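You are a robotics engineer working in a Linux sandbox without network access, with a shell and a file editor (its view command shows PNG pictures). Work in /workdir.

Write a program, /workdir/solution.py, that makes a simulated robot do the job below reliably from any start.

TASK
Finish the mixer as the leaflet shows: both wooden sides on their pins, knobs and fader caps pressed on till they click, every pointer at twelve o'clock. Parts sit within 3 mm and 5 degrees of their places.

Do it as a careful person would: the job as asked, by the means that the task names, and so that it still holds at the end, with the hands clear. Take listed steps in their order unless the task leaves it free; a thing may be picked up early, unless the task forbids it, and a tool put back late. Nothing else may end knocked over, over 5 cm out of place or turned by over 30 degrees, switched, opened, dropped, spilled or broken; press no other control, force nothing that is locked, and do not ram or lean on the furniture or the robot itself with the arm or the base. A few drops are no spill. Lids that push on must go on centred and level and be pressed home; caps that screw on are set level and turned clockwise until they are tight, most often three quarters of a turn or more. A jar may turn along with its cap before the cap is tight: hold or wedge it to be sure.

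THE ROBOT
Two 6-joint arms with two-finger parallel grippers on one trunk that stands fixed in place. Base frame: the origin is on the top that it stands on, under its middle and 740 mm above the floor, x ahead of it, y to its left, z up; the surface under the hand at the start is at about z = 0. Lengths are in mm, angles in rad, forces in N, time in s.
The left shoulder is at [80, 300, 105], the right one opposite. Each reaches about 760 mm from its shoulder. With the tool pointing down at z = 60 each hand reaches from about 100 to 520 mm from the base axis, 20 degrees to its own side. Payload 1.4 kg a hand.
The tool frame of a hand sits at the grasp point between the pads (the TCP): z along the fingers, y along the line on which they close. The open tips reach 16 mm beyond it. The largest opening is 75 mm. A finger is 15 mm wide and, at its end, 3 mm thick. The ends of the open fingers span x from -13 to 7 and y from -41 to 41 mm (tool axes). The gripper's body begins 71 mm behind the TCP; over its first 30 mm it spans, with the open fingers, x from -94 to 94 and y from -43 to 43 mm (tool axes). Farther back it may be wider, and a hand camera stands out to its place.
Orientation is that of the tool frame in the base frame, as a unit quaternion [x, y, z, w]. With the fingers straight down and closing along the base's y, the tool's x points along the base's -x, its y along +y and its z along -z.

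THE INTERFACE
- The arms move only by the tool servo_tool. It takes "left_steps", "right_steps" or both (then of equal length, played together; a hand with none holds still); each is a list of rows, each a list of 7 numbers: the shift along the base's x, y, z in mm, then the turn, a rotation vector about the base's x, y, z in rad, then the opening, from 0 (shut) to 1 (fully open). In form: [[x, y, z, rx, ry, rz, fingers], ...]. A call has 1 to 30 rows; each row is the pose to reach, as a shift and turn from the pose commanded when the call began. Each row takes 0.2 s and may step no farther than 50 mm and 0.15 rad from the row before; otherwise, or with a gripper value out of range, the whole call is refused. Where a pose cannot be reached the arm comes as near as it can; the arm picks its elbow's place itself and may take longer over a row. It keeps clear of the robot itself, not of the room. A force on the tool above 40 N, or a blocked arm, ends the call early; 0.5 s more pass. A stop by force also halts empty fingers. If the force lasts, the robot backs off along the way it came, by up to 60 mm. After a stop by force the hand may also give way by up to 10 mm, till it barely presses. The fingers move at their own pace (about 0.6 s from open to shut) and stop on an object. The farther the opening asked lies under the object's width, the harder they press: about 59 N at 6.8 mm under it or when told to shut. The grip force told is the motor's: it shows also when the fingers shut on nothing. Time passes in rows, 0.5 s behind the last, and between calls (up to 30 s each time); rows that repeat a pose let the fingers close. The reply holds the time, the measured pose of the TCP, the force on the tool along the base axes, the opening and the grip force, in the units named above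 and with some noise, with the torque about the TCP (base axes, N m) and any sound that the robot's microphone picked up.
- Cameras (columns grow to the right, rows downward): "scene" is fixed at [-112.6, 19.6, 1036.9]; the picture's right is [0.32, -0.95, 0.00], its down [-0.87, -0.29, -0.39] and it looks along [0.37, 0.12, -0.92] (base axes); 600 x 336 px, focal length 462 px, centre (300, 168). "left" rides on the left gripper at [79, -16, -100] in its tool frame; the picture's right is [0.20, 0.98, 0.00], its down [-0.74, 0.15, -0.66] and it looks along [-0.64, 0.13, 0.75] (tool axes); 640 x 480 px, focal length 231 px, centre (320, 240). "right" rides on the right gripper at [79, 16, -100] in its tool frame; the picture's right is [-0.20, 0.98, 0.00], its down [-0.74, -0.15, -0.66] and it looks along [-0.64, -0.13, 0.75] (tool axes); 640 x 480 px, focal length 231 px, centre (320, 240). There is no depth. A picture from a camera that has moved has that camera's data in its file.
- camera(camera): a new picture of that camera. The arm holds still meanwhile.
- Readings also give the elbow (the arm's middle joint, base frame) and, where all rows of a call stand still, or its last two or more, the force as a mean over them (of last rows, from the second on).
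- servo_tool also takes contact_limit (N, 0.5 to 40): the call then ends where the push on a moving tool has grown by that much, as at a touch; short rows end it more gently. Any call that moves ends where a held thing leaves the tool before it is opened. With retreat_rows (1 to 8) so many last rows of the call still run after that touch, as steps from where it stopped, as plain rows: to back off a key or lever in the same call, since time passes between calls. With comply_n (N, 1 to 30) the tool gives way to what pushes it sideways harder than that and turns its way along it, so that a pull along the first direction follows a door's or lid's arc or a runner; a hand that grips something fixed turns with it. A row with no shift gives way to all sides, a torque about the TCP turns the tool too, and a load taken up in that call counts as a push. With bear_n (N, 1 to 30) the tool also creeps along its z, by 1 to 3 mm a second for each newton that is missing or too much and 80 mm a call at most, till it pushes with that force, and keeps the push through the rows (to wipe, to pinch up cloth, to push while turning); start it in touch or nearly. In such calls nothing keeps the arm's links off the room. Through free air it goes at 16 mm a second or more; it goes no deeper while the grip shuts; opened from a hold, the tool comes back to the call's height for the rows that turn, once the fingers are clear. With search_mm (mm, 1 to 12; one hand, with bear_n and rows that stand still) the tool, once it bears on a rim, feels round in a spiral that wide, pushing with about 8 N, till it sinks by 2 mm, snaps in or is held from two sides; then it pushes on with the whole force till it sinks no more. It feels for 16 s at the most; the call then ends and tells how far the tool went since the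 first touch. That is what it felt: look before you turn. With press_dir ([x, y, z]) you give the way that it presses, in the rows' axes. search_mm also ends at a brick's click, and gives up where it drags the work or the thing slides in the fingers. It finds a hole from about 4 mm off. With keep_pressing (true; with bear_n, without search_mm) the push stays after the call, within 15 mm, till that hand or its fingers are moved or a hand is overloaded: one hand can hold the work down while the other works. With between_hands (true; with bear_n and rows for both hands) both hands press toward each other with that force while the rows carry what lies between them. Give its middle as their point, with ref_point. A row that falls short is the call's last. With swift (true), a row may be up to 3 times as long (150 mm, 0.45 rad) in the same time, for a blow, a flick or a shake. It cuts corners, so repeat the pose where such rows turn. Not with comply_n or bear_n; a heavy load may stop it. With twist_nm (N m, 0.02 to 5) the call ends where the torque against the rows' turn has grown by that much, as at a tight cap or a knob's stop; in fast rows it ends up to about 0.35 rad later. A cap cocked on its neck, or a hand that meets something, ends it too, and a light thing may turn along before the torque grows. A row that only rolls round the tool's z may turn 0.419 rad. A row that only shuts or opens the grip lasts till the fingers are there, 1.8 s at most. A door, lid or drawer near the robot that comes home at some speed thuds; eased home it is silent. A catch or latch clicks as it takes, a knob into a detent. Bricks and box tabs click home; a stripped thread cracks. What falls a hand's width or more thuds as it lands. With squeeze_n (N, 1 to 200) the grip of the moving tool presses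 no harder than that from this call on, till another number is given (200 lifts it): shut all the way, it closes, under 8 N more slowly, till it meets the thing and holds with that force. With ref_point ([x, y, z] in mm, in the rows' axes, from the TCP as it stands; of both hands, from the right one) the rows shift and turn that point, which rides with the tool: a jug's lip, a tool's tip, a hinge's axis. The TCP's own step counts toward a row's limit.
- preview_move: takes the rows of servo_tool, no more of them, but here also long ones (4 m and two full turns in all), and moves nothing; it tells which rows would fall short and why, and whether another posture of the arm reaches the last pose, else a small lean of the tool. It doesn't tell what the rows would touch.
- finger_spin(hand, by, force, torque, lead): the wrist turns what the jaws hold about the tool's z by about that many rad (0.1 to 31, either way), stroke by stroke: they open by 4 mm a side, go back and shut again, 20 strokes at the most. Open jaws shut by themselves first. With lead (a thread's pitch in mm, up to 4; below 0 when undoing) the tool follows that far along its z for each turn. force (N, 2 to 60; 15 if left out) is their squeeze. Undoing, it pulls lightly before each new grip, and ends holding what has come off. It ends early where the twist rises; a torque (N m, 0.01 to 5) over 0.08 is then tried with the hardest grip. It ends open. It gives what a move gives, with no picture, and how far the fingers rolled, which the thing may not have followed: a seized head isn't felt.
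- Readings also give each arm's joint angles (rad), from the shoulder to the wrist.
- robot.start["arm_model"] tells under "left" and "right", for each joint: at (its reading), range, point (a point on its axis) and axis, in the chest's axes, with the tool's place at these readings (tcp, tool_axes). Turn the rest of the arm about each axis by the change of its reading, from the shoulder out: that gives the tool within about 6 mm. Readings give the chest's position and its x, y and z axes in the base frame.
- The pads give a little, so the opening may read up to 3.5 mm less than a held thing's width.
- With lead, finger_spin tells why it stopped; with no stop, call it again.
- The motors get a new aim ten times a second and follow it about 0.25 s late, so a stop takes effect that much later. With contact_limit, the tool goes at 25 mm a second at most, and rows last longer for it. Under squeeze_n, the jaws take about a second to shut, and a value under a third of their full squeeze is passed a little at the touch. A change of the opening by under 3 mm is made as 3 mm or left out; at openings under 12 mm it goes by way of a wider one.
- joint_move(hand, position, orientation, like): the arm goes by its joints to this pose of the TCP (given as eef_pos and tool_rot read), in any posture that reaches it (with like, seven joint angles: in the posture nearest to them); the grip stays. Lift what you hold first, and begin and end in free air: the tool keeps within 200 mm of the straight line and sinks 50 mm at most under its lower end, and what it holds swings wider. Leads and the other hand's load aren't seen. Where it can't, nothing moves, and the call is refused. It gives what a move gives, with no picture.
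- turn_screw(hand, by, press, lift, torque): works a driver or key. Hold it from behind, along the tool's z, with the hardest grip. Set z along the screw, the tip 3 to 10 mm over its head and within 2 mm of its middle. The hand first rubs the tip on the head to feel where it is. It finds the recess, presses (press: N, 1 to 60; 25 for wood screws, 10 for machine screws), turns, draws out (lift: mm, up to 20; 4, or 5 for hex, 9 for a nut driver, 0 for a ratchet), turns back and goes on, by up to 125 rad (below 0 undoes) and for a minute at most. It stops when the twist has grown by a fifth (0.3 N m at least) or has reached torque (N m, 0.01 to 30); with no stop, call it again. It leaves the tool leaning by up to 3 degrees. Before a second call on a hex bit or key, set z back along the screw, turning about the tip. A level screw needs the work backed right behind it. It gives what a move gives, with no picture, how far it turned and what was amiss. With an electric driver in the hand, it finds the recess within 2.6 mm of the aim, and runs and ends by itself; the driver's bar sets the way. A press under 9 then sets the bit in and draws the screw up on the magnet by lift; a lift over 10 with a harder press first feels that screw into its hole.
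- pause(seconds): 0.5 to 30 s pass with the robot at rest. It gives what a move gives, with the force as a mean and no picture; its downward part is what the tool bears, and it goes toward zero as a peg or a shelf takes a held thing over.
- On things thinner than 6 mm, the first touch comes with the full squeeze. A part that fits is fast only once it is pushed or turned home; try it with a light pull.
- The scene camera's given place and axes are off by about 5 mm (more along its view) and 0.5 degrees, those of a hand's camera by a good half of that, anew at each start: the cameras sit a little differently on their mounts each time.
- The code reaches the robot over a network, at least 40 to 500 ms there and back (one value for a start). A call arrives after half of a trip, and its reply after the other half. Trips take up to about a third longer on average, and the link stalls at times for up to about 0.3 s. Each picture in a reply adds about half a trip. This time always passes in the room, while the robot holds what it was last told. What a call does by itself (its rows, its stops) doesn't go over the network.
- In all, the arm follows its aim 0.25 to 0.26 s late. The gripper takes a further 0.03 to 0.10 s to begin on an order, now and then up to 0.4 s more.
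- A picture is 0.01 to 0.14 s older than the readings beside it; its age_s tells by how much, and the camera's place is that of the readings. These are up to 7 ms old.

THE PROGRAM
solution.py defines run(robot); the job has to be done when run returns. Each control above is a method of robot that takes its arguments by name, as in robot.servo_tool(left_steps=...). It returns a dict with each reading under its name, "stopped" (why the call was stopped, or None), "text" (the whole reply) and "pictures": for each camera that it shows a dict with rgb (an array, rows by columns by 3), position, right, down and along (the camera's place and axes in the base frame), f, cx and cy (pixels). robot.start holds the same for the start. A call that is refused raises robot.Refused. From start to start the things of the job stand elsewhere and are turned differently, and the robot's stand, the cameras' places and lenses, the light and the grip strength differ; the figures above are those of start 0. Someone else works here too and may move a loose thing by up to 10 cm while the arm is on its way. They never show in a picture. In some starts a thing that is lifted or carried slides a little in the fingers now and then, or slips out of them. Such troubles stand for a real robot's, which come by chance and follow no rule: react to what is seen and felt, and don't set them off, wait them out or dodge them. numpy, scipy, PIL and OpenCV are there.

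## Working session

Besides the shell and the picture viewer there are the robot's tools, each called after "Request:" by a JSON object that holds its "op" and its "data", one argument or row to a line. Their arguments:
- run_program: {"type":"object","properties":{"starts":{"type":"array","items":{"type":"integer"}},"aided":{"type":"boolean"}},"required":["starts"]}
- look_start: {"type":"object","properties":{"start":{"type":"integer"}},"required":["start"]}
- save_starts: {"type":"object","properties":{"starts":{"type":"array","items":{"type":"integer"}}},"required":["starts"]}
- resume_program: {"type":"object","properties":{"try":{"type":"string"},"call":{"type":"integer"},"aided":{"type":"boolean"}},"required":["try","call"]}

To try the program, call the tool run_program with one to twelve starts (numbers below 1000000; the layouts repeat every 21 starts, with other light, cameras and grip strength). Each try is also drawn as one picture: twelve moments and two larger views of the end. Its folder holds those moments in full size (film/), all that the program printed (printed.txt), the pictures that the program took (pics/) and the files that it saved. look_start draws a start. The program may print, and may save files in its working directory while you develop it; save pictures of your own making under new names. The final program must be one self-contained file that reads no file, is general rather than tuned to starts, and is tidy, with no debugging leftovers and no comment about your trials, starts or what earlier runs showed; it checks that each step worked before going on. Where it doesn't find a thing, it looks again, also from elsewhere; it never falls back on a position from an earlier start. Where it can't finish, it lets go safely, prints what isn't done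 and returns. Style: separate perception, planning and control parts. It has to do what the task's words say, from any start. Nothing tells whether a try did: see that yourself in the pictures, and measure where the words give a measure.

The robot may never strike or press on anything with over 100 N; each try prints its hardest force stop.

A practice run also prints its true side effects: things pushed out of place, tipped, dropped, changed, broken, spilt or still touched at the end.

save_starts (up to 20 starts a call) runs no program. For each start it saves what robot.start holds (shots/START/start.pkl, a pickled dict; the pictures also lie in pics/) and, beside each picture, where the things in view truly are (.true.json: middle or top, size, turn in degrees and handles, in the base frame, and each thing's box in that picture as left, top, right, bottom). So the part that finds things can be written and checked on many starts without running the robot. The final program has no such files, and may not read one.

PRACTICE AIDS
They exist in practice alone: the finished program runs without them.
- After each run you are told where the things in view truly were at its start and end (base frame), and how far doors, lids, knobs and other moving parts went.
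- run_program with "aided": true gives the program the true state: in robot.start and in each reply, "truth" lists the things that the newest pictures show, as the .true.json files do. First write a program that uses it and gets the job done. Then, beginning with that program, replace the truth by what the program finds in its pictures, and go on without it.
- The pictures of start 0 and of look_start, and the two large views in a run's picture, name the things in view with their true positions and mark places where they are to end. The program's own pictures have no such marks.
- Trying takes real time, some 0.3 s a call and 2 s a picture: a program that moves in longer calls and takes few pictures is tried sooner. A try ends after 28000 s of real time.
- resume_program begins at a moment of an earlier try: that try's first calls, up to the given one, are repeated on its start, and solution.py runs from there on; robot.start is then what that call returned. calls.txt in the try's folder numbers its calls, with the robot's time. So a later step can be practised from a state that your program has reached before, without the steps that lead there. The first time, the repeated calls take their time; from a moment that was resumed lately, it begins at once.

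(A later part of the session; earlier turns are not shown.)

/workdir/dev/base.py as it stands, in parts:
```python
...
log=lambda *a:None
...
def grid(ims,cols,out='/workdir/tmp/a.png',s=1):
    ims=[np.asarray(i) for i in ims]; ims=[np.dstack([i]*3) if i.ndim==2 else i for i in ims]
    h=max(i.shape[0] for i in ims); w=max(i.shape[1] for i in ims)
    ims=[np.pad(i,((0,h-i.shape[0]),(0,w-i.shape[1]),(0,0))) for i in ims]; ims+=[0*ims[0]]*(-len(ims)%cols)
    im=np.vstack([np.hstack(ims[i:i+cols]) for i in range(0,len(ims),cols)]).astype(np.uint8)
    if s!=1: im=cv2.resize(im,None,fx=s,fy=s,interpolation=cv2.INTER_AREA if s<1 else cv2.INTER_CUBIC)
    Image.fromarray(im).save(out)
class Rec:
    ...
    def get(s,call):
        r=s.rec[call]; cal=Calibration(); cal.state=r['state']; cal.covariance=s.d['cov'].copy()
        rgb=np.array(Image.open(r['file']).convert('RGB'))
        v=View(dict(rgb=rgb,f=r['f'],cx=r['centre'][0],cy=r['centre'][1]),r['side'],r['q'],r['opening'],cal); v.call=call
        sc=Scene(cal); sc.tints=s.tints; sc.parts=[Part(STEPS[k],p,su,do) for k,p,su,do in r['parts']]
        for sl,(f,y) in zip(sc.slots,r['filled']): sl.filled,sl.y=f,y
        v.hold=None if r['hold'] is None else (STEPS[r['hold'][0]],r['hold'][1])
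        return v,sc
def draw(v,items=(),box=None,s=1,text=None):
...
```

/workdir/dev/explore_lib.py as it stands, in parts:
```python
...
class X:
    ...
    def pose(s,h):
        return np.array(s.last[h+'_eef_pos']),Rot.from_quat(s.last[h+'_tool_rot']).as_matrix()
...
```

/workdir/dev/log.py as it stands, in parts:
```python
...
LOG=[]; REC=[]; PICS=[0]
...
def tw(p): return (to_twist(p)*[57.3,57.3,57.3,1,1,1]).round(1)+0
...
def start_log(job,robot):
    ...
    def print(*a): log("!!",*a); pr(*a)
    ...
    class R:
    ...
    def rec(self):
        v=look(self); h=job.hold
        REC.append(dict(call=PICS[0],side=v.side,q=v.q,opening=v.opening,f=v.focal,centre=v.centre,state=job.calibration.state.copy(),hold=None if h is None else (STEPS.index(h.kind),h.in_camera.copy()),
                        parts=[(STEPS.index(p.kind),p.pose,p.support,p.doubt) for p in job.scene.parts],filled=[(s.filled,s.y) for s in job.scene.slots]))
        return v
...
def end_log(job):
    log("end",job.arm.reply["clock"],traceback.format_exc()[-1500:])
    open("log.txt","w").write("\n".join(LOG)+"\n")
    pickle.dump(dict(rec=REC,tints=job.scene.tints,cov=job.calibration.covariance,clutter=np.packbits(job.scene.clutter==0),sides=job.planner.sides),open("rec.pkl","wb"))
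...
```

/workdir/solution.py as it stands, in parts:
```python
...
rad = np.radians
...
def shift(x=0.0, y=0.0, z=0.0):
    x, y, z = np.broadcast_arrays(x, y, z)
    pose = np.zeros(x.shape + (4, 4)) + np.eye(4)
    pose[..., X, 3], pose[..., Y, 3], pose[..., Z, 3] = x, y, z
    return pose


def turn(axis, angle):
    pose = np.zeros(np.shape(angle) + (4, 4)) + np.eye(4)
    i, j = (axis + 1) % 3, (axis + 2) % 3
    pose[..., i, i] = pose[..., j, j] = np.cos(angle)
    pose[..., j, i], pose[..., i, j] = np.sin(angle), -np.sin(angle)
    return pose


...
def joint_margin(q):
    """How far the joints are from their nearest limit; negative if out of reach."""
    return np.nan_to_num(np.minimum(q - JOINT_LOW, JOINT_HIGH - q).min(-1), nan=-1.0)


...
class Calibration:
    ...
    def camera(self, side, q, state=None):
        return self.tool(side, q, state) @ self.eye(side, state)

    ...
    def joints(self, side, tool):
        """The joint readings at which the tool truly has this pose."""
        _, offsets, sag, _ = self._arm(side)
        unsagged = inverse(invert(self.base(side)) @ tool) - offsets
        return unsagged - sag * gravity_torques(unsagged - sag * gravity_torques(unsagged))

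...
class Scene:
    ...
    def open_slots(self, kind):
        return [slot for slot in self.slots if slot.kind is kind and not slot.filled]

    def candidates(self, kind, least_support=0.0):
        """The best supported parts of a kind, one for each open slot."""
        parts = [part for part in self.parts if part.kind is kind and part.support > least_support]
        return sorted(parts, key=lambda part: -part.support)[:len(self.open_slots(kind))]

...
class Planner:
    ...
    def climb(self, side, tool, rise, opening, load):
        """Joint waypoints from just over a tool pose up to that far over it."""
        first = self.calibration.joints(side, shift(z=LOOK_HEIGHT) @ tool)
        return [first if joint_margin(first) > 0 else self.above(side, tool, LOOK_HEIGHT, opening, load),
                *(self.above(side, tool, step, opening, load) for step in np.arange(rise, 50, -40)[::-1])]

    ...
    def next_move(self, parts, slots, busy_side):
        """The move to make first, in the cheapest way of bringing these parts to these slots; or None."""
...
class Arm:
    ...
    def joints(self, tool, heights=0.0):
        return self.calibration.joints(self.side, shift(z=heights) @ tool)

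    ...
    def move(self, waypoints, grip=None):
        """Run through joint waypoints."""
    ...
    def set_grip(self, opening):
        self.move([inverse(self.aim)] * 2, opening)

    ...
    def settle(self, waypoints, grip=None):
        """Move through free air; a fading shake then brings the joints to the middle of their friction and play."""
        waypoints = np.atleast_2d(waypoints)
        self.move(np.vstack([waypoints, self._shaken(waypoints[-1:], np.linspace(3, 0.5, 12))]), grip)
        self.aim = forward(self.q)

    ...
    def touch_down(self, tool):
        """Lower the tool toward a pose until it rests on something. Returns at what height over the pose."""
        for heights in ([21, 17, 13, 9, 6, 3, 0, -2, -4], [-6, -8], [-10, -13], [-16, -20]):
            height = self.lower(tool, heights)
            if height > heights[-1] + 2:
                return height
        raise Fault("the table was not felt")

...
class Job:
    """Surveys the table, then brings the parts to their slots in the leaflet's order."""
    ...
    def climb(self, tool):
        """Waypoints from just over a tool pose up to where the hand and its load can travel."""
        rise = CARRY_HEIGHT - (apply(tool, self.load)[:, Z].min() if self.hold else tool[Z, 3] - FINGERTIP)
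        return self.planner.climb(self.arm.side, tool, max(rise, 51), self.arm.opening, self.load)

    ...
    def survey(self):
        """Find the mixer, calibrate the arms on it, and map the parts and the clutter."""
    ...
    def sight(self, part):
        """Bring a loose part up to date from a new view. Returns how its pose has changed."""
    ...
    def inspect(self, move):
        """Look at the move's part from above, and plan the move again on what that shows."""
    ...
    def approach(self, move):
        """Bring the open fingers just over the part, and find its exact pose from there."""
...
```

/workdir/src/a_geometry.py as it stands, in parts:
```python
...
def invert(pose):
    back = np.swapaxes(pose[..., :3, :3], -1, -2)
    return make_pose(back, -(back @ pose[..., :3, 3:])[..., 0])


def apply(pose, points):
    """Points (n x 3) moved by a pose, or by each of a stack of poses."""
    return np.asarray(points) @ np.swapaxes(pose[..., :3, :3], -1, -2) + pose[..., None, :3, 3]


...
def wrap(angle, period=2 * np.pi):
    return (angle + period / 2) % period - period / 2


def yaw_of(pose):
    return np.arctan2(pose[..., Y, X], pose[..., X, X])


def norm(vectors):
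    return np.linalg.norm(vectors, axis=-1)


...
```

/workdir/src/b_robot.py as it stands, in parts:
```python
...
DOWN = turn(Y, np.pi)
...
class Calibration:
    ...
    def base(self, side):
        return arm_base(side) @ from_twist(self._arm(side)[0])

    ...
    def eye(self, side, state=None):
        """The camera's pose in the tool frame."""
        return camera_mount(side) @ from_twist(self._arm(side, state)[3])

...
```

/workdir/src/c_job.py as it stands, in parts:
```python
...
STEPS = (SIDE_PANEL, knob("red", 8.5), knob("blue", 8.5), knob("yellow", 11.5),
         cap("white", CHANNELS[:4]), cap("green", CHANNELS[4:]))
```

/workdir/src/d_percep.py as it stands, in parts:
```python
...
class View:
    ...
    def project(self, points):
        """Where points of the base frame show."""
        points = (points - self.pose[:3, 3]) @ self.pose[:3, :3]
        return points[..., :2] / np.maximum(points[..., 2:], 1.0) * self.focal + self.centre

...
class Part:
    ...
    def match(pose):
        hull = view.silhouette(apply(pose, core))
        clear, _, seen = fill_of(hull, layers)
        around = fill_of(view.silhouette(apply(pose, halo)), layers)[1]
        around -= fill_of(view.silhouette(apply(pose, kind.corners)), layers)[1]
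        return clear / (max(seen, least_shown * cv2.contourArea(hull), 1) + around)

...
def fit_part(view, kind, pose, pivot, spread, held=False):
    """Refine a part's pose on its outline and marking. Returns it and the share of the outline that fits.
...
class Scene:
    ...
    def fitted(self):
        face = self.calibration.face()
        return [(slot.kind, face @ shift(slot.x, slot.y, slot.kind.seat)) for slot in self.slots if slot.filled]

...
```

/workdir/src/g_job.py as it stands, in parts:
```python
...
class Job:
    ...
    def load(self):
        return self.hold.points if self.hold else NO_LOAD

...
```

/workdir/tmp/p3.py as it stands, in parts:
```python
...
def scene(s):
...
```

```bash
cd /workdir && cat tmp/h2.py; sed -n '/^197 /,/^219 /p' runs/024_start50/log.txt | cut -c1-200; sed -n '/^361 /,/^383 /p' runs/024_start54/log.txt | cut -c1-200
```

```text
exec(open('/workdir/dev/base.py').read())
A=[]
for run in sorted(glob.glob('runs/019_*')+glob.glob('runs/02[03]_*')):
    run=run[5:]; R=Rec(run); first=True; out=[]
    for c in sorted(R.rec):
        r=R.rec[c]
        if r['hold'] is None or r['hold'][0] not in (1,2,3): first=True; continue
        v,sc=R.get(c); k=v.hold[0]
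        if first:
            p0=v.hold[1]; out.append([]); p=v.pose@p0
            q,sh=fit_part(v,k,p,p,[0.003,0.003,0.018,2.5,2.5,0.01],True); p1=invert(v.pose)@q
        if len(out[-1])<2:
            p=v.pose@p1; q,sh=fit_part(v,k,p,p,[0.003,0.003,0.2,2.5,2.5,0.01],True)
            out[-1].append(round(float(np.degrees(yaw_of(invert(v.pose@p0)@q))),1))
        first=False
    print(run,' '.join('/'.join(map(str,o)) for o in out)); A+=[o for o in out if len(o)==2]
A=np.array(A); A=A[abs(A).max(1)<8]; print(len(A),A.mean(0),A.std(0),np.corrcoef(A.T)[0,1])
197 red knob R at [ 398. -340.] pitch 0 open 35 cost 0.5 slot 38  469.9
201   recognise [1. 1. 1. 1. 1.]
201   hover [  0.    0.  -26.5  -2.8  -0.6   0. ]
201   -> R at [ 400. -342.] pitch 0 open 35 cost 0.0 slot 38 
205   recognise []
205   recognise []
205   recognise [1. 1. 1. 1. 1.]
205   close 1 [ 0.   0.   1.2  0.1 -0.5  0. ]
206   down [-0.3 -0.1  0.   0.5 -0.9  0.2] h -0.2
207   grip 15.3
209   hold [0.9] [ 0.   0.   2.  -1.6 -0.2  0. ]
212   face 124 [ 0.1  0.1 -0.1  0.4  0.7  0.3]
212   hold [0.8 0.8 0.8] [0. 0. 0. 0. 0. 0.]
212   lined up [-0.3  0.3 -0.1 -0.7  0.6  2.6]
213   engage [0. 0.] -7.3 [0. 0.] [-2.   1.7]
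214   heard snap stopped None
214   press 14 True [-0.4 -0.2 -0.3 -1.3  0.3  2.5] [5.3, 4.5, 16.1]
215   eased [ 0.  -0.2 -0.1  0.1 -1.1  0.4]
218   face 126 [ 0.   0.   0.2 -1.3 -1.   0.1]
218   check 0.83 [ 0.   0.   7.5 -0.5  0.   0. ]
219 red knob R at [130.  47.] pitch 0 open 35 cost 0.8 slot -2  521.8
361 blue knob L at [390. 174.] pitch 12 open 35 cost 2.4 slot -42  844.5
365   recognise []
365   recognise []
365   recognise [1. 1. 1. 1. 1.]
365   hover [ 0.   0.  -4.2  0.3  1.1  0. ]
365   -> L at [391. 174.] pitch 12 open 35 cost 1.9 slot -42 
369   recognise [1. 1. 1. 1. 1.]
369   close 1 [ 0.   0.  -2.6  0.5 -0.1  0. ]
370   down [-0.4 -0.1 -0.3  0.8  0.3  0.1] h -0.3
371   grip 15.4
373   hold [0.8] [ 0.   0.   1.1  0.1 -0.3  0. ]
376   face 85 [ 0.1 -0.2  0.   0.9 -0.2  0.5]
376   hold [0.8 0.8 0.3] [0.  0.  0.  0.  0.  0.2]
376   lined up [ 0.3  0.3 -0.1  2.4  0.9  1.8]
377   engage [0. 0.] -9.4 [0. 0.] [-0.8  0.6]
378   heard snap stopped None
378   press 14 True [ 0.2  0.1  0.   0.  -0.4  2.9] [0.8, -2.4, 14.5]
379   eased [-0.3  0.   0.1 -0.9 -0.2  0.5]
382   face 89 [ 0.3 -0.4  0.   2.4  0.1  3.2]
382   check 0.81 [ 0.   0.   9.2  0.9 -0.5  0. ]
383 yellow knob R at [ 268. -322.] pitch 0 open 41 cost 1.0 slot 80  892.8
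```

```bash
cd /workdir && ls runs/024_start50 runs/024_start50/film; head -5 runs/024_start50/calls.txt; ls runs/024_start50/pics | head -8; ls runs/*/rec.pkl | wc -l; df -h . | tail -1; cat > tmp/k1.py <<'EOF'
exec(open('/workdir/dev/base.py').read())
import re
def knob_cases(run):
    L=[l.rstrip() for l in open(f'/workdir/runs/{run}/log.txt')]; cur=None; out=[]
    for l in L:
        c=int(l.split()[0]); t=l[4:].strip(); v=[float(x) for x in re.findall(r'-?\d+\.?\d*',t[t.rfind('['):])] if '[' in t else []
        if re.match(r'\w+ \w+ [LR] at',t): cur=dict(run=run,kind=t.split()[0],holds=[]) if t.split()[1]=='knob' else None
        elif cur is None: continue
        elif t.startswith('->'): cur['pitch']=int(re.search(r'pitch (\S+)',t)[1]); cur['side']=t[3]
        elif t.startswith('hover'): cur['hover']=c
        elif t.startswith('close'): cur['close']=c; cur['dclose']=v[2]
        elif t.startswith('down'): cur['down']=v
        elif t.startswith('hold'): cur['holds'].append((c,v))
        elif t.startswith('eased'): cur['eased']=v
        elif t.startswith('check'): cur['check']=c; cur['err']=v[2]; out.append(cur); cur=None
    return out
if __name__=='__main__':
  ims=[]
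  for a in sys.argv[1:]:
    run,c=a.split(':'); R=Rec(run); k=[k for k in knob_cases(run) if k['check']>=int(c)][0]; print(k)
    for call in [k['hover'],k['close'],k['holds'][0][0],k['holds'][-1][0],k['check']]:
        v,sc=R.get(call); kind=[s for s in STEPS if s.colour==k['kind']][0]
        if v.hold: p=v.pose@v.hold[1]
        elif call==k['check']:
            tip=apply(v.tool,[[0,0,30]])[0]; p=min([p for kk,p in sc.fitted() if kk is kind],key=lambda p:norm(p[:3,3]-tip))
        else:
            nxt=R.get(k['holds'][0][0])[1]; p=min([q for q in R.get(k['close'])[1].parts if q.kind is kind],key=lambda q:norm(q.pose[:3,3]-apply(R.get(k['close'])[0].tool,[[0,0,30]])[0])).pose
        x,y=v.project(apply(p,[[0,0,12]]))[0]; ims.append(draw(v,[],(x,y,28),6))
  grid(ims,5)
EOF
python3 tmp/k1.py 024_start50:197 024_start54:361 024_start54:296 024_start45:286
```

```text
runs/024_start50:
calls.txt
film
film.png
log.txt
pics
printed.txt
rec.pkl
solution.py

runs/024_start50/film:
00_0s.png
01_52s.png
02_78s.png
03_126s.png
04_192s.png
05_297s.png
06_377s.png
07_520s.png
08_711s.png
09_928s.png
10_1030s.png
11_1197s.png
1 3.4 s servo_tool
2 7.0 s servo_tool
3 11.1 s servo_tool
4 11.3 s camera
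5 15.5 s servo_tool
000_left.json
000_left.png
000_right.json
000_right.png
000_scene.json
000_scene.png
005_left.json
005_left.png
24
/dev/vda        252G  4.4G   77G   6% /Traceback (most recent call last):
  File "/workdir/tmp/k1.py", line 20, in <module>
    run,c=a.split(':'); R=Rec(run); k=[k for k in knob_cases(run) if k['check']>=int(c)][0]; print(k)
                                                  ~~~~~~~~~~^^^^^
  File "/workdir/tmp/k1.py", line 6, in knob_cases
    c=int(l.split()[0]); t=l[4:].strip(); v=[float(x) for x in re.findall(r'-?\d+\.?\d*',t[t.rfind('['):])] if '[' in t else []
          ~~~~~~~~~^^^
IndexError: list index out of range
```

View /workdir/tmp/a.png

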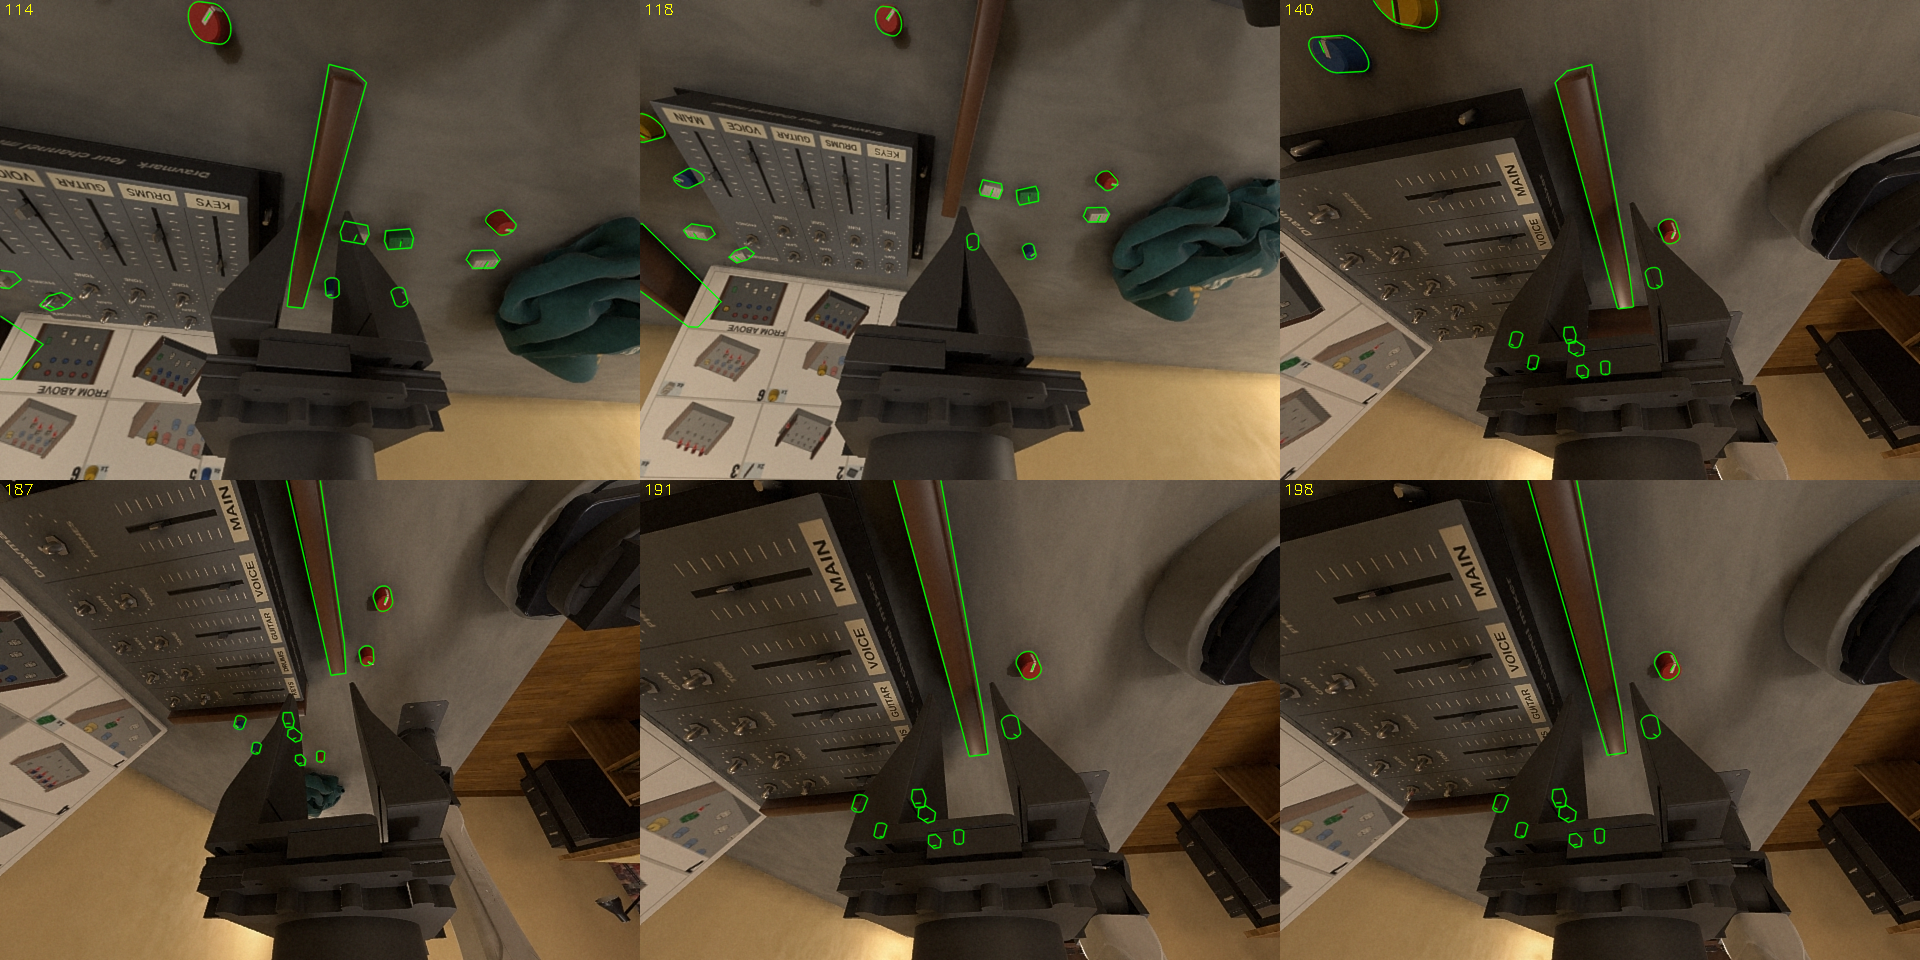

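```bash
cd /workdir && sed -i "s|L=\[l.rstrip() for l in open(f'/workdir/runs/{run}/log.txt')\]|L=[l.rstrip() for l in open(f'/workdir/runs/{run}/log.txt') if l[:3].isdigit()]|" tmp/k1.py && python3 tmp/k1.py 024_start50:197 024_start54:361 024_start54:296 024_start45:286
```

```text
{'run': '024_start50', 'kind': 'red', 'holds': [(209, [0.0, 0.0, 2.0, -1.6, -0.2, 0.0]), (212, [0.0, 0.0, 0.0, 0.0, 0.0, 0.0])], 'hover': 201, 'pitch': 0, 'side': 'R', 'close': 205, 'dclose': 1.2, 'down': [-0.3, -0.1, 0.0, 0.5, -0.9, 0.2, -0.2], 'eased': [0.0, -0.2, -0.1, 0.1, -1.1, 0.4], 'check': 218, 'err': 7.5}
{'run': '024_start54', 'kind': 'blue', 'holds': [(373, [0.0, 0.0, 1.1, 0.1, -0.3, 0.0]), (376, [0.0, 0.0, 0.0, 0.0, 0.0, 0.2])], 'hover': 365, 'pitch': 12, 'side': 'L', 'close': 369, 'dclose': -2.6, 'down': [-0.4, -0.1, -0.3, 0.8, 0.3, 0.1, -0.3], 'eased': [-0.3, 0.0, 0.1, -0.9, -0.2, 0.5], 'check': 382, 'err': 9.2}
{'run': '024_start54', 'kind': 'blue', 'holds': [(307, [0.0, 0.0, -0.9, 0.7, -0.2, 0.0]), (310, [0.0, 0.0, 0.0, 0.0, 0.0, 0.1])], 'hover': 299, 'pitch': 0, 'side': 'R', 'close': 303, 'dclose': 6.8, 'down': [-0.1, -0.2, -0.1, -0.7, 0.2, 0.3, -0.3], 'eased': [0.3, 0.0, -0.7, 0.9, 0.8, -0.2], 'check': 316, 'err': -4.3}
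{'run': '024_start45', 'kind': 'blue', 'holds': [(297, [0.0, -0.1, 1.1, -2.6, -0.6, 0.0]), (300, [0.0, 0.0, 0.0, 0.1, 0.0, 0.0]), (303, [0.0, 0.0, 0.0, -0.1, 0.0, 0.1])], 'hover': 289, 'pitch': 0, 'side': 'L', 'close': 293, 'dclose': -3.9, 'down': [-0.5, 0.2, 0.3, 0.5, -0.4, -2.5, 2.5], 'eased': [-0.2, 0.4, 0.5, 0.5, 0.5, -0.8], 'check': 309, 'err': 4.6}
```

View /workdir/tmp/a.png

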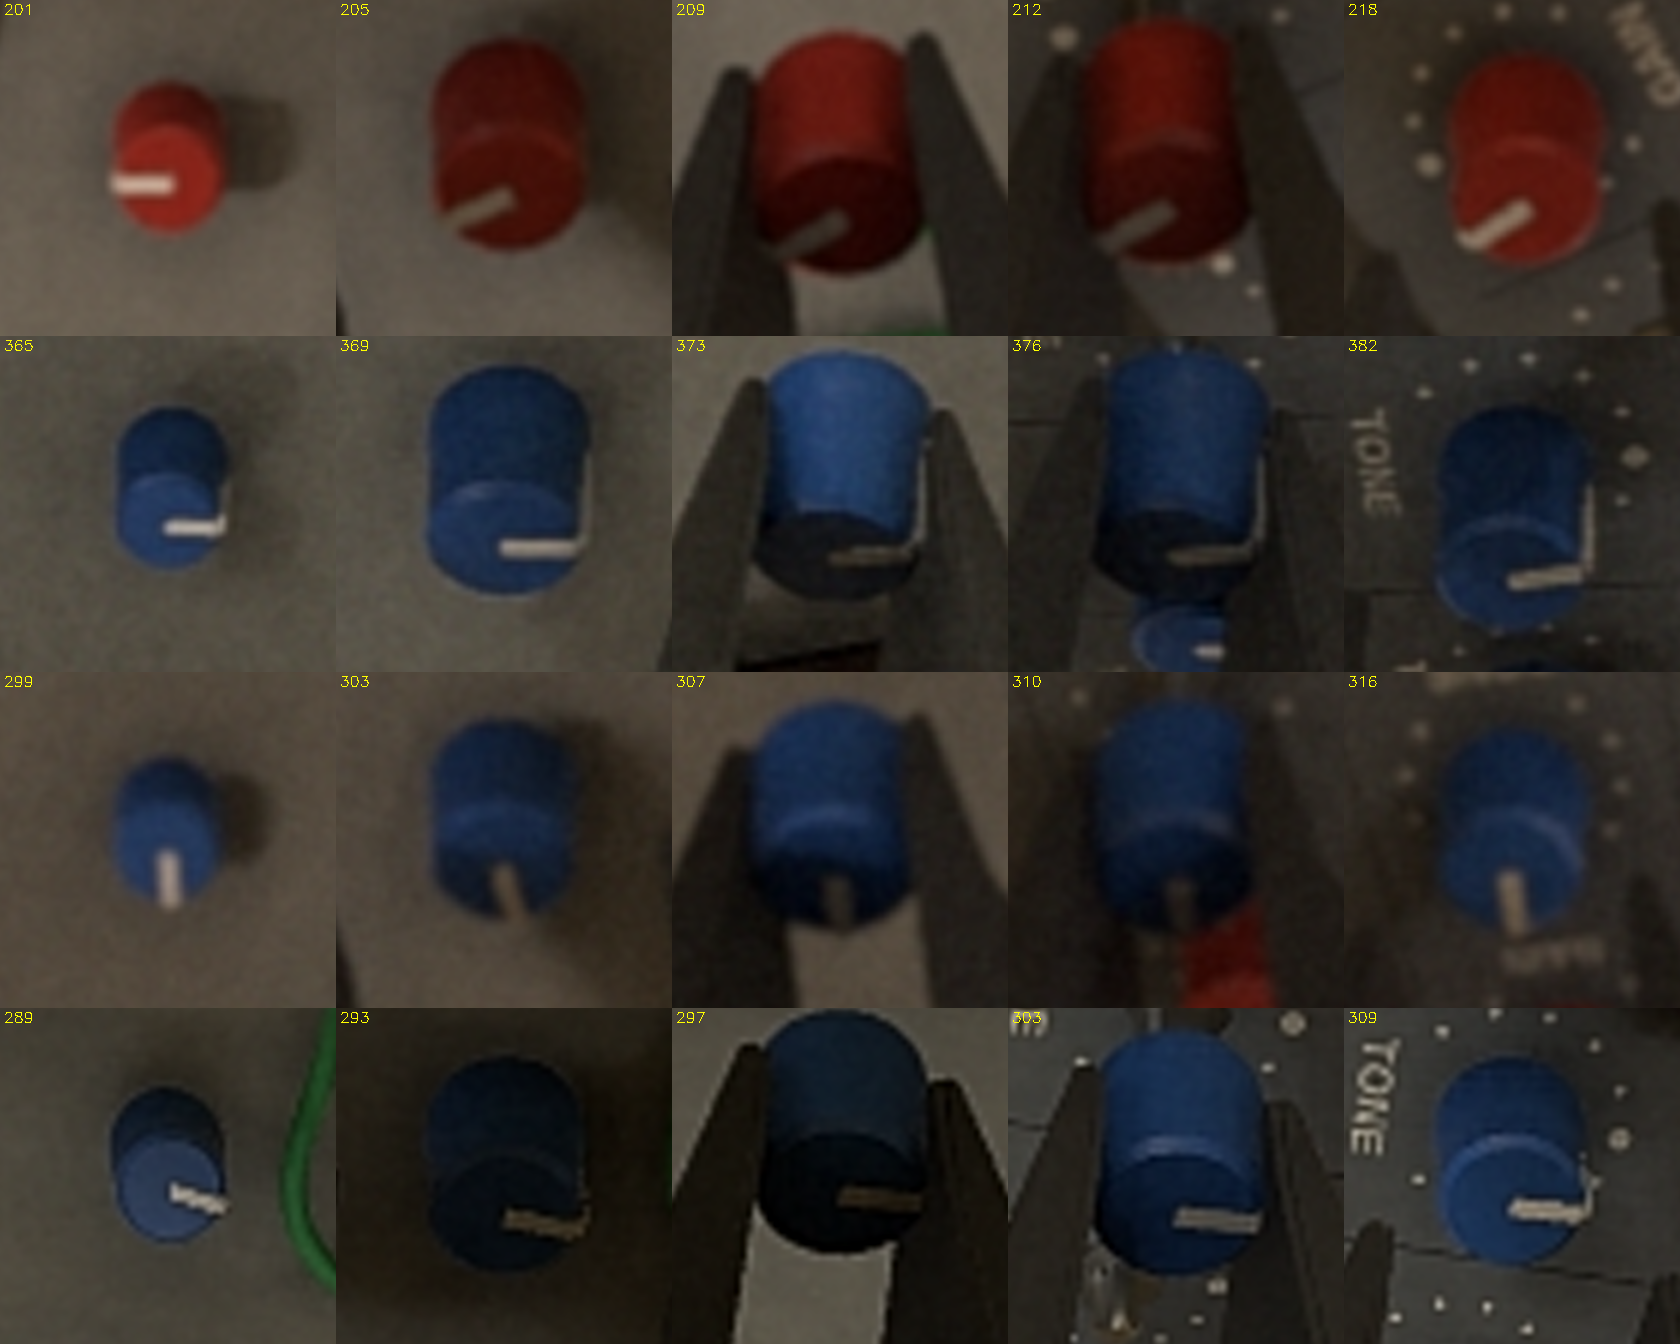

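```bash
cd /workdir && cat > tmp/k2.py <<'EOF'
exec(open('/workdir/tmp/k1.py').read().split("if __name__")[0])
rows=[]
for f in sorted(glob.glob('runs/*/rec.pkl')):
    run=f.split('/')[1]; R=Rec(run)
    for k in knob_cases(run):
        try:
            if run[:3]=='023' and abs(k['err'])>6: continue
            v,sc=R.get(k['holds'][0][0]); kind=v.hold[0]; p0=v.hold[1]
        except Exception as e: continue
        it=v.eye@p0; head=np.degrees(yaw_of(invert(it)@DOWN))
        p=v.pose@p0; q,sh=fit_part(v,kind,p,p,[0.003,0.003,0.018,2.5,2.5,0.01],True); p1=invert(v.pose)@q
        tight=np.degrees(yaw_of(invert(p0)@p1)); off=(invert(p0)@p1)[:3,3]; off=it[:3,:3]@off
        ys=[]
        for c in (k['holds'][0][0],k['holds'][-1][0]):
            v,sc=R.get(c); p=v.pose@p1; q,sh=fit_part(v,kind,p,p,[0.003,0.003,0.2,2.5,2.5,0.01],True)
            ys.append(np.degrees(yaw_of(invert(v.pose@p0)@q)))
        rows.append((run,k['kind'],k['side'],k['check'],k['pitch'],round(head),tight,*ys,k['err']+tight,k['err'],off[0],off[1],*k['down'][:6]))
pickle.dump(rows,open('tmp/knobs.pkl','wb'))
A=np.array([r[4:] for r in rows]); print(len(A))
print('std tight,loose1,loose2,total,err',A[:,2:7].std(0),'mean',A[:,2:7].mean(0)); print(np.corrcoef(A[:,2:].T)[3].round(2))
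for r in sorted(rows,key=lambda r:-abs(r[9]))[:25]: print(*r[:6],np.round(r[6:],1))
for h in range(-180,180,15):
    m=abs(wrap(A[:,1]-h,360))<7
    if m.any(): print(h,m.sum(),A[m,5].round(1))
EOF
python3 tmp/k2.py
```

```text
203
std tight,loose1,loose2,total,err [0.53 1.9  2.41 2.83 2.69] mean [-0.01  0.05  0.19  0.66  0.68]
[ 0.35  0.33  0.45  1.    0.98  0.23  0.   -0.02 -0.22 -0.08 -0.21 -0.01  0.02]
017_start0 blue R 393 34 135 [-0.1 -2.3  7.9 21.3 21.4  5.8  0.5 -0.3 -0.8  0.1 -3.2  1.1  0.5]
020_start43 red R 219 0 30 [-0.3 -0.9 -0.8 11.5 11.8  0.9 -0.2  0.1 -0.6 -0.2 -1.6  0.9 -0.2]
019_start13 red R 264 0 -150 [ 0.8  3.2  6.7 11.1 10.3  0.  -0.1 -0.2 -0.1 -0.2 -1.5  1.4  0.1]
024_start54 blue L 382 12 -15 [ 1.1  5.9  7.9 10.3  9.2 -0.2 -0.2 -0.4 -0.1 -0.3  0.8  0.3  0.1]
024_start50 red R 218 0 165 [ 2.   8.2  9.1  9.5  7.5 -1.5  0.6 -0.3 -0.1  0.   0.5 -0.9  0.2]
019_start5 red R 327 0 180 [ 0.4  1.4 -1.7  9.   8.6 -0.6  0.2  0.4 -0.1  0.2 -0.1 -1.5  0. ]
020_start58 red R 376 0 -135 [ 0.7  2.   1.4  8.6  7.9  0.9 -0.4  0.  -0.2  0.  -0.7 -0.1  0.4]
019_start9 red R 157 0 180 [ 0.7  2.7  2.1  8.   7.3  2.   0.1  0.3 -0.7  0.1 -1.8 -0.7 -0.8]
019_start0 red L 193 0 180 [ 0.4  1.5  4.1  7.5  7.1  1.3  0.  -0.3 -0.5 -0.1 -1.1  1.9  0. ]
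019_start16 red L 207 0 105 [ 0.2  0.4 -1.3  7.3  7.1  0.4 -0.7  0.2 -0.4 -0.1  0.  -0.5 -0.3]
024_start45 blue L 309 0 0 [ 1.1  5.6  3.9  5.7  4.6  2.6 -0.6 -0.5  0.2  0.3  0.5 -0.4 -2.5]
024_start57 blue R 325 -12 15 [-1.1 -2.8 -4.5 -5.7 -4.6 -1.7  0.  -0.5  0.5  0.1  1.8  3.  -1.1]
024_start54 blue R 316 0 90 [-0.9 -7.2 -9.3 -5.2 -4.3  0.2 -0.7 -0.1 -0.2 -0.1 -0.7  0.2  0.3]
019_start0 blue R 372 -12 15 [ 0.   0.1 -2.4  3.8  3.8 -0.2 -0.5  0.6  0.2  0.3  0.2 -1.6  0.8]
024_start48 red R 271 0 75 [ 0.1  0.4  4.5  3.6  3.5 -0.3 -0.2 -0.7 -0.2 -0.1  0.1  1.  -0.1]
024_start52 red R 223 -12 -105 [-0.  -0.2  3.4  3.6  3.6  0.2 -0.2  0.1  0.   0.1 -0.5 -1.3  0.1]
024_start45 blue L 285 0 0 [ 0.4  1.3  2.   3.5  3.1 -0.7 -0.  -0.2 -0.4  0.  -0.5 -0.1  0.5]
020_start43 blue L 314 0 0 [ 0.5  1.5  0.8  3.4  2.9  0.5  0.1  0.5 -0.5  0.  -1.7 -0.4  0.7]
024_start56 blue L 285 0 15 [-1.7 -4.8 -4.2 -3.4 -1.7 -0.6 -0.   0.1  0.2  0.1  0.   1.   0.4]
024_start50 red L 196 0 -60 [ 0.3  0.8  4.5  3.3  3.  -0.3  0.3 -0.5 -0.3  0.2 -0.4  1.4  0.2]
020_start43 blue L 335 0 165 [-0.1 -0.1  2.7  3.2  3.3 -0.5  0.5  0.2 -0.4 -0.1 -0.7 -1.   0.6]
019_start5 red L 390 12 30 [ 0.4  2.4 -1.9  3.2  2.8  0.3 -0.6  0.2  0.  -0.1  0.   0.3  0.1]
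024_start49 red R 220 0 30 [-0.2 -0.7 -2.6  3.   3.2 -0.5 -0.3 -0.3  0.3  0.   0.4  1.  -0.2]
024_start44 blue L 333 -12 -75 [-1.2 -3.3 -3.7 -2.9 -1.7 -0.1  0.1  0.3 -0.4  0.1 -0.7  0.7 -0.7]
024_start54 red L 230 -12 150 [-1.  -2.3 -2.2 -2.9 -1.9 -0.  -0.1  0.2  0.  -0.1 -0.4 -0.7  1.6]
-180 28 [ 7.5 -0.7 -1.7 -0.3 -0.7 -0.4 -2.  -0.5  9.   8.   0.8  1.3 -0.4  0.3  1.7 -0.   1.7 -2.2 -2.2 -0.6 -0.6 -0.7 -0.8 -0.5  0.4 -0.1 -1.9 -1.3]
-165 2 [-0.6 -0.4]
-150 6 [11.1  0.8  0.6 -0.   0.1 -0. ]
-135 2 [ 8.6 -0.1]
-120 3 [-0.1 -1.4 -0.5]
-105 2 [-0.6  3.6]
-90 4 [-1.1  0.2 -0.4  1. ]
-75 4 [-0.9 -0.1 -2.9 -1.1]
-60 4 [-1.2  0.4  3.3  0. ]
-45 3 [ 0.1 -0.2  1.5]
-15 7 [ 2.3  1.9 -0.2  1.  -1.9 10.3  1.9]
0 36 [-1.1 -0.  -0.  -0.5 -0.7  0.8  0.6  3.4  1.4  0.3  1.9  1.1  1.2 -0.8  0.7  0.2  0.2  3.5  5.7  0.3  0.3  0.7  0.2  1.5  1.2 -0.2  2.5 -2.4  0.6  0.4 -0.8 -1.9  0.2
  1.3  0.8  1.7]
15 29 [-1.8  0.3  1.9  0.8  3.8 -2.1  1.5  1.8  1.2  1.8 -0.6 -0.3  1.6  0.4  1.2  1.3 -0.9  1.2 -0.2  0.6 -1.9  1.2  2.7 -3.4  1.9 -5.7 -0.8  0.5  0.7]
30 10 [ 2.6 -0.6  0.3  3.2  1.6 11.5  1.1  3.   2.9  2.2]
45 2 [1.8 0.1]
60 3 [-0.1 -2.9 -1.9]
75 3 [-1.4 -0.8  3.6]
90 25 [-1.6  0.8 -1.8  0.8  0.5  0.3 -0.4 -0.6 -0.3 -0.4  0.4 -0.1  1.2 -1.6  0.6 -1.4  0.4  0.4  0.6 -5.2  0.  -2.  -1.7  1.4  2.3]
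105 6 [ 0.2 -0.7  7.3 -1.8  0.1 -0.9]
120 4 [0.3 0.4 1.2 0.3]
135 2 [21.3 -0.1]
150 6 [-1.  -1.9 -2.1  0.2 -0.7 -2.9]
165 12 [-1.8  3.2  1.1 -1.9  9.5 -0.   0.8  0.4  2.1  1.1  2.  -0.4]
```

```bash
cd /workdir && cat > dev/exp1.py <<'EOF'

def run(robot):
    job = Job(robot); start_log(job, robot)
    def truth(name, near):
        r = robot.camera(camera=job.arm.name)
        t = [t for t in r["truth"] if t["name"].startswith(name)]
        t = min(t, key=lambda t: norm(np.array(t["centre"][:2]) - near[:2])) if t else None
        return t
    try:
        job.survey()
        for kind in (STEPS[1], STEPS[3]):
            mv = job.planner.next_move(job.scene.candidates(kind), job.scene.open_slots(kind), 1)
            mv = job.inspect(mv); job.approach(mv); arm = job.arm; part = mv.part
            base = yaw_of(mv.grasp @ invert(DOWN)); h0 = np.round(base / rad(45)) * rad(45)
            log("base", np.degrees(base), np.degrees(h0))
            for lateral in (0, 3):
                for dh in (0, 4, 8, 12, 15, 19, 22.5, 26, 30, 34, 38, 45, -5, -15)[:14 if kind is STEPS[1] else 9]:
                    g = turn(Z, h0 + rad(dh) - base) @ mv.grasp
                    arm.settle(arm.joints(part.pose @ g, 25)); job.sight(part)
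                    tool = part.pose @ g @ shift(y=lateral * (1 if len(LOG) % 2 else -1))
                    arm.touch_down(tool)
                    a = truth(kind.colour + " mixer", part.pose[:3, 3]); e = tw(invert(tool) @ arm.tool)
                    arm.set_grip(0); op = arm.opening
                    b = truth(kind.colour + " mixer", part.pose[:3, 3])
                    arm.set_grip(mv.opening)
                    c = truth(kind.colour + " mixer", part.pose[:3, 3])
                    arm.move(arm.joints(tool, 25))
                    if a and b and c: log("EXP", kind.colour, lateral, dh, "est", round(np.degrees(yaw_of(part.pose)), 1), "tool", e[2], e[4], "yaw", a["yaw"], b["yaw"], c["yaw"], "open", op)
            arm.move(job.climb(arm.tool))
    finally: end_log(job)
EOF
cat src/[a-g]_*.py dev/log.py dev/exp1.py > solution.py; cat shots/0/pics/*left*.true.json | head -c 600
```

```text
{"time_s": 0.0, "things": [{"name": "mixer", "centre": [351.0, 87.0, 31.0], "size": [245.0, 190.0, 61.0], "yaw": -89.0, "tilt": 0, "foot_top_z": [0.0, 61.0], "box": [0, 0, 236, 196]}, {"name": "walnut side panel", "centre": [294.0, 243.0, 27.0], "size": [16.0, 190.0, 54.0], "yaw": -90.0, "tilt": 0, "foot_top_z": [0.0, 54.0], "box": [248, 0, 295, 154]}, {"name": "walnut side panel", "centre": [197.0, -29.0, 27.0], "size": [16.0, 190.0, 54.0], "yaw": -175.0, "tilt": 0, "foot_top_z": [0.0, 54.0]}, {"name": "red mixer knob", "centre": [276.0, 321.0, 9.0], "size": [17.0, 17.0, 18.0], "yaw": 143.0, 
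```

Request:
{"op": "run_program", "data": {
  "starts": [56],
  "aided": true
}}

```text
start 56: the program crashed; ended at 353 s after 159 calls; force stops 0; side effects: none; picture: runs/025_start56/film.png
truly, at the start (base frame, mm): mixer middle [304.0, 61.0, 31.0], turned 2.0 degrees; walnut side panel middle [362.0, 252.0, 27.0], turned 85.0 degrees; walnut side panel middle [325.0, -83.0, 27.0], turned -89.0 degrees; red mixer knob middle [326.0, 202.0, 9.0], turned -68.0 degrees; red mixer knob middle [315.0, -178.0, 9.0], turned 36.0 degrees; red mixer knob middle [337.0, 425.0, 9.0], turned -175.0 degrees; red mixer knob middle [169.0, -159.0, 9.0], turned -127.0 degrees; blue mixer knob middle [165.0, 253.0, 9.0], turned 90.0 degrees; blue mixer knob middle [358.0, -149.0, 9.0], turned -148.0 degrees; blue mixer knob middle [236.0, -264.0, 9.0], turned -177.0 degrees; blue mixer knob middle [336.0, 296.0, 9.0], turned -119.0 degrees; yellow mixer knob middle [305.0, -135.0, 9.0], turned -108.0 degrees; white fader cap middle [279.0, 429.0, 7.0], turned 100.0 degrees; white fader cap middle [428.0, -208.0, 7.0], turned 70.0 degrees; white fader cap middle [335.0, 337.0, 7.0], turned -118.0 degrees; white fader cap middle [471.0, -164.0, 7.0], turned 125.0 degrees
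truly, at the end (base frame, mm): mixer middle [304.0, 61.0, 31.0], turned 2.0 degrees; walnut side panel middle [362.0, 252.0, 27.0], turned 85.0 degrees; walnut side panel middle [325.0, -83.0, 27.0], turned -89.0 degrees; red mixer knob middle [326.0, 202.0, 9.0], turned -68.0 degrees; red mixer knob middle [315.0, -178.0, 9.0], turned 36.0 degrees; red mixer knob middle [337.0, 425.0, 9.0], turned -175.0 degrees; red mixer knob middle [165.0, -155.0, 9.0], turned -130.0 degrees; blue mixer knob middle [165.0, 253.0, 9.0], turned 90.0 degrees; blue mixer knob middle [358.0, -149.0, 9.0], turned -148.0 degrees; blue mixer knob middle [236.0, -264.0, 9.0], turned -177.0 degrees; blue mixer knob middle [336.0, 296.0, 9.0], turned -119.0 degrees; yellow mixer knob middle [305.0, -135.0, 9.0], turned -108.0 degrees; white fader cap middle [279.0, 429.0, 7.0], turned 100.0 degrees; white fader cap middle [428.0, -208.0, 7.0], turned 70.0 degrees; white fader cap middle [335.0, 337.0, 7.0], turned -118.0 degrees; white fader cap middle [471.0, -164.0, 7.0], turned 125.0 degrees
Traceback (most recent call last):
  File "solution.py", line 1849, in run
    arm.settle(arm.joints(part.pose @ g, 25)); job.sight(part)
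    ~~~~~~~~~~^^^^^^^^^^^^^^^^^^^^^^^^^^^^^^^
  File "solution.py", line 1370, in settle
    self.move(np.vstack([waypoints, self._shaken(waypoints[-1:], np.linspace(3, 0.5, 12))]), grip)
                                    ~~~~~~~~~~~~^^^^^^^^^^^^^^^^^^^^^^^^^^^^^^^^^^^^^^^^^
  File "solution.py", line 1363, in _shaken
    raise Fault("a pose is out of reach")
<run_path>.Fault: a pose is out of reach
```

```bash
cd /workdir && grep -E "EXP|base|end" runs/025_start56/log.txt | cut -c1-200
```

```text
114 base -14.999999999999996 -0.0
120 EXP red 0 0 est -127.2 tool 0.0 -0.1 yaw -127.0 -127.0 -127.0 open 16.1
126 EXP red 0 4 est -127.4 tool 0.1 -1.7 yaw -127.0 -127.0 -127.0 open 16.1
132 EXP red 0 8 est -128.0 tool -0.1 0.0 yaw -127.0 -129.0 -129.0 open 15.8
138 EXP red 0 12 est -129.5 tool 0.3 0.3 yaw -129.0 -129.0 -130.0 open 15.6
144 EXP red 0 15 est -129.7 tool 0.1 -2.4 yaw -130.0 -130.0 -130.0 open 15.6
144 end 352.9 Traceback (most recent call last):
```

```bash
cd /workdir && python3 - <<'EOF'
import re,pickle,numpy as np,collections
rows=pickle.load(open('tmp/knobs.pkl','rb')); D=collections.defaultdict(list)
for r in rows:
    if r[0][:3]<'023': continue
    L=[l for l in open(f'runs/{r[0]}/log.txt') if l[:3].isdigit() and int(l[:3])<r[3] and ' grip ' in l]
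    D[(r[1]=='yellow',r[5]%360)].append(f"{L[-1].split()[-1]}({r[9]:.0f})")
for k in sorted(D): print(k,' '.join(D[k]))
EOF
```

```text
(False, 0) 15.9(0) 15.9(2) 16.0(1) 16.0(1) 16.0(-1) 16.1(0) 16.1(0) 15.9(3) 15.9(6) 15.8(0) 15.8(1) 15.9(2) 15.9(1) 16.0(-0) 16.0(3) 16.0(-2) 15.8(0) 15.9(-2) 15.9(0) 16.0(1) 16.0(2)
(False, 15) 15.4(2) 15.4(0) 15.4(1) 15.6(1) 15.5(-1) 15.4(-0) 15.4(1) 15.5(-2) 15.5(1) 15.4(3) 15.6(-3) 15.4(2) 15.4(-6) 15.7(-1) 15.6(0) 15.3(1)
(False, 30) 15.4(1) 15.3(3) 15.3(3) 15.4(2)
(False, 45) 16.0(2) 16.1(0)
(False, 60) 15.5(-0) 15.4(-3) 15.5(-2)
(False, 75) 15.4(4)
(False, 90) 15.9(0) 15.9(-0) 16.1(1) 15.8(-2) 15.8(1) 15.9(-1) 15.9(0) 16.0(0) 16.0(1) 15.8(-5) 16.1(0) 16.1(-2) 16.1(-2) 15.9(1) 16.0(2)
(False, 105) 15.4(-2) 15.5(0) 15.3(-1)
(False, 120) 15.3(1) 15.6(0)
(False, 150) 15.3(-2) 15.4(-3)
(False, 165) 15.4(1) 15.4(-2) 15.3(10) 15.5(-0) 15.4(1) 15.5(0) 15.4(2) 15.4(1) 15.3(2)
(False, 180) 15.9(2) 15.9(-0) 15.9(2) 16.1(-2) 15.9(-2) 15.9(-1) 15.9(-1) 15.9(-1) 15.9(-0) 16.0(0) 15.9(-2) 16.0(-1)
(False, 195) 15.5(-1) 15.4(-0)
(False, 210) 15.4(0) 15.5(-0)
(False, 225) 15.9(-0)
(False, 240) 15.5(-1) 15.3(-0)
(False, 255) 15.4(4)
(False, 270) 15.9(1)
(False, 285) 15.4(-3) 15.6(-1)
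(False, 300) 15.5(3) 15.4(0)
(False, 315) 15.8(-0) 15.9(1)
(False, 345) 15.7(-2) 15.4(10) 15.4(2)
(True, 0) 22.0(1) 22.1(0) 22.1(0) 22.0(1) 22.1(-1) 22.0(1)
(True, 15) 21.3(-0) 21.4(1)
(True, 150) 21.3(0) 21.3(-1)
(True, 165) 21.4(-0)
(True, 180) 22.0(-1) 21.9(-0)
(True, 270) 22.0(-0)
```

```bash
cd /workdir && cat > tmp/k3.py <<'EOF'
exec(open('/workdir/tmp/k1.py').read().split("if __name__")[0])
rows=pickle.load(open('tmp/knobs.pkl','rb')); out=[]
for run in sorted({r[0] for r in rows if r[0][:3]=='024'}):
    R=Rec(run)
    for k in knob_cases(run):
        r=[r for r in rows if r[0]==run and r[3]==k['check']][0]
        if r[5]%45 and r[1]!='yellow':
            sign=1 if r[5]%45==30 else -1
            out.append((round(r[9]*sign,1),round(r[7]*sign,1),round(r[8]*sign,1),r[5],[R.rec[c]['opening'] for c,_ in k['holds']]))
for o in sorted(out): print(*o)
EOF
python3 tmp/k3.py
```

```text
-2.7 2.8 2.0 15 [15.4, 15.4]
-1.9 -2.8 -0.6 -15 [15.7, 15.5]
-1.9 5.4 2.5 15 [15.4, 15.4]
-1.3 0.1 0.1 15 [15.6, 15.4]
-1.2 0.2 1.3 15 [15.4, 15.4]
-1.2 0.6 0.6 15 [15.5, 15.5]
-0.7 0.6 0.0 15 [15.3, 15.3]
-0.6 0.1 0.3 15 [15.4, 15.4]
-0.5 -1.5 -0.5 15 [15.6, 15.6]
-0.1 0.8 0.8 105 [15.5, 15.5]
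0.0 -0.2 0.7 -60 [15.4, 15.4]
-0.0 -0.1 0.9 165 [15.5, 15.5]
-0.0 0.3 -3.3 -150 [15.5, 15.5]
0.1 -1.0 -2.4 -150 [15.4, 15.4]
0.1 0.6 -0.0 60 [15.5, 15.5]
0.2 2.7 1.7 15 [15.4, 15.4]
0.3 0.4 -0.8 120 [15.6, 15.3]
0.4 1.1 -0.8 165 [15.5, 15.5]
0.4 1.1 -0.4 -165 [15.4, 15.4]
0.5 1.0 0.1 -120 [15.3, 15.3]
0.6 2.3 2.4 -165 [15.5, 15.5, 15.5, 15.5]
0.8 1.5 -0.5 165 [15.4, 15.4]
0.8 2.3 5.0 15 [15.4, 15.4]
0.9 0.6 -2.1 15 [15.5, 15.5]
0.9 1.1 1.0 105 [15.3, 15.3]
1.1 -0.8 -0.1 -75 [15.6, 15.6]
1.1 2.2 0.7 165 [15.4, 15.4]
1.4 0.6 1.3 -120 [15.5, 15.5]
1.8 -0.5 0.4 105 [15.4, 15.4]
1.9 0.0 -0.3 15 [15.5, 15.5]
1.9 2.0 1.4 -15 [15.4, 15.4]
1.9 2.3 1.6 60 [15.5, 15.5]
2.0 4.2 4.8 165 [15.3, 15.3]
2.1 0.6 1.0 150 [15.3, 15.3]
2.1 3.2 3.0 165 [15.4, 15.4]
2.2 1.9 1.8 30 [15.4, 15.4]
2.9 1.5 0.9 60 [15.3, 15.3]
2.9 1.9 1.0 30 [15.3, 15.3]
2.9 2.3 2.2 150 [15.4, 15.4]
2.9 3.3 3.7 -75 [15.4, 15.4]
3.0 -0.7 -2.6 30 [15.3, 15.3]
3.3 0.8 4.5 -60 [15.5, 15.1]
3.4 4.8 4.2 15 [15.4, 15.1]
3.6 -0.2 3.4 -105 [15.4, 15.1]
3.6 0.4 4.5 75 [15.4, 15.1]
5.7 2.8 4.5 15 [15.4, 15.4]
9.5 8.2 9.1 165 [15.3, 15.3]
10.3 5.9 7.9 -15 [15.4, 15.4]
```

```bash
cd /workdir && python3 - <<'EOF'
s=open('dev/exp1.py').read()
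s=s.replace("h0 = np.round(base / rad(45)) * rad(45)","h0 = np.floor(base / rad(45)) * rad(45) + rad(22.5)")
s=s.replace("(0, 4, 8, 12, 15, 19, 22.5, 26, 30, 34, 38, 45, -5, -15)[:14 if kind is STEPS[1] else 9]","(0, 3, -3, 6, -6, 9, -9, 2, -2, 4, -4)[:11 if kind is STEPS[1] else 5]")
s=s.replace("""                    arm.settle(arm.joints(part.pose @ g, 25)); job.sight(part)
""","""                    if joint_margin(arm.joints(part.pose @ g, 25)) < 0.03: log("EXP skip", dh); continue
                    arm.settle(arm.joints(part.pose @ g, 25)); job.sight(part)
""").replace("job.scene.candidates(kind), job","sorted(job.scene.candidates(kind), key=lambda p: norm(p.pose[:2, 3] - [330, 220]))[:1], job")
open('dev/exp1.py','w').write(s)
EOF
cat src/[a-g]_*.py dev/log.py dev/exp1.py > solution.py
```

```text
(no output)
```

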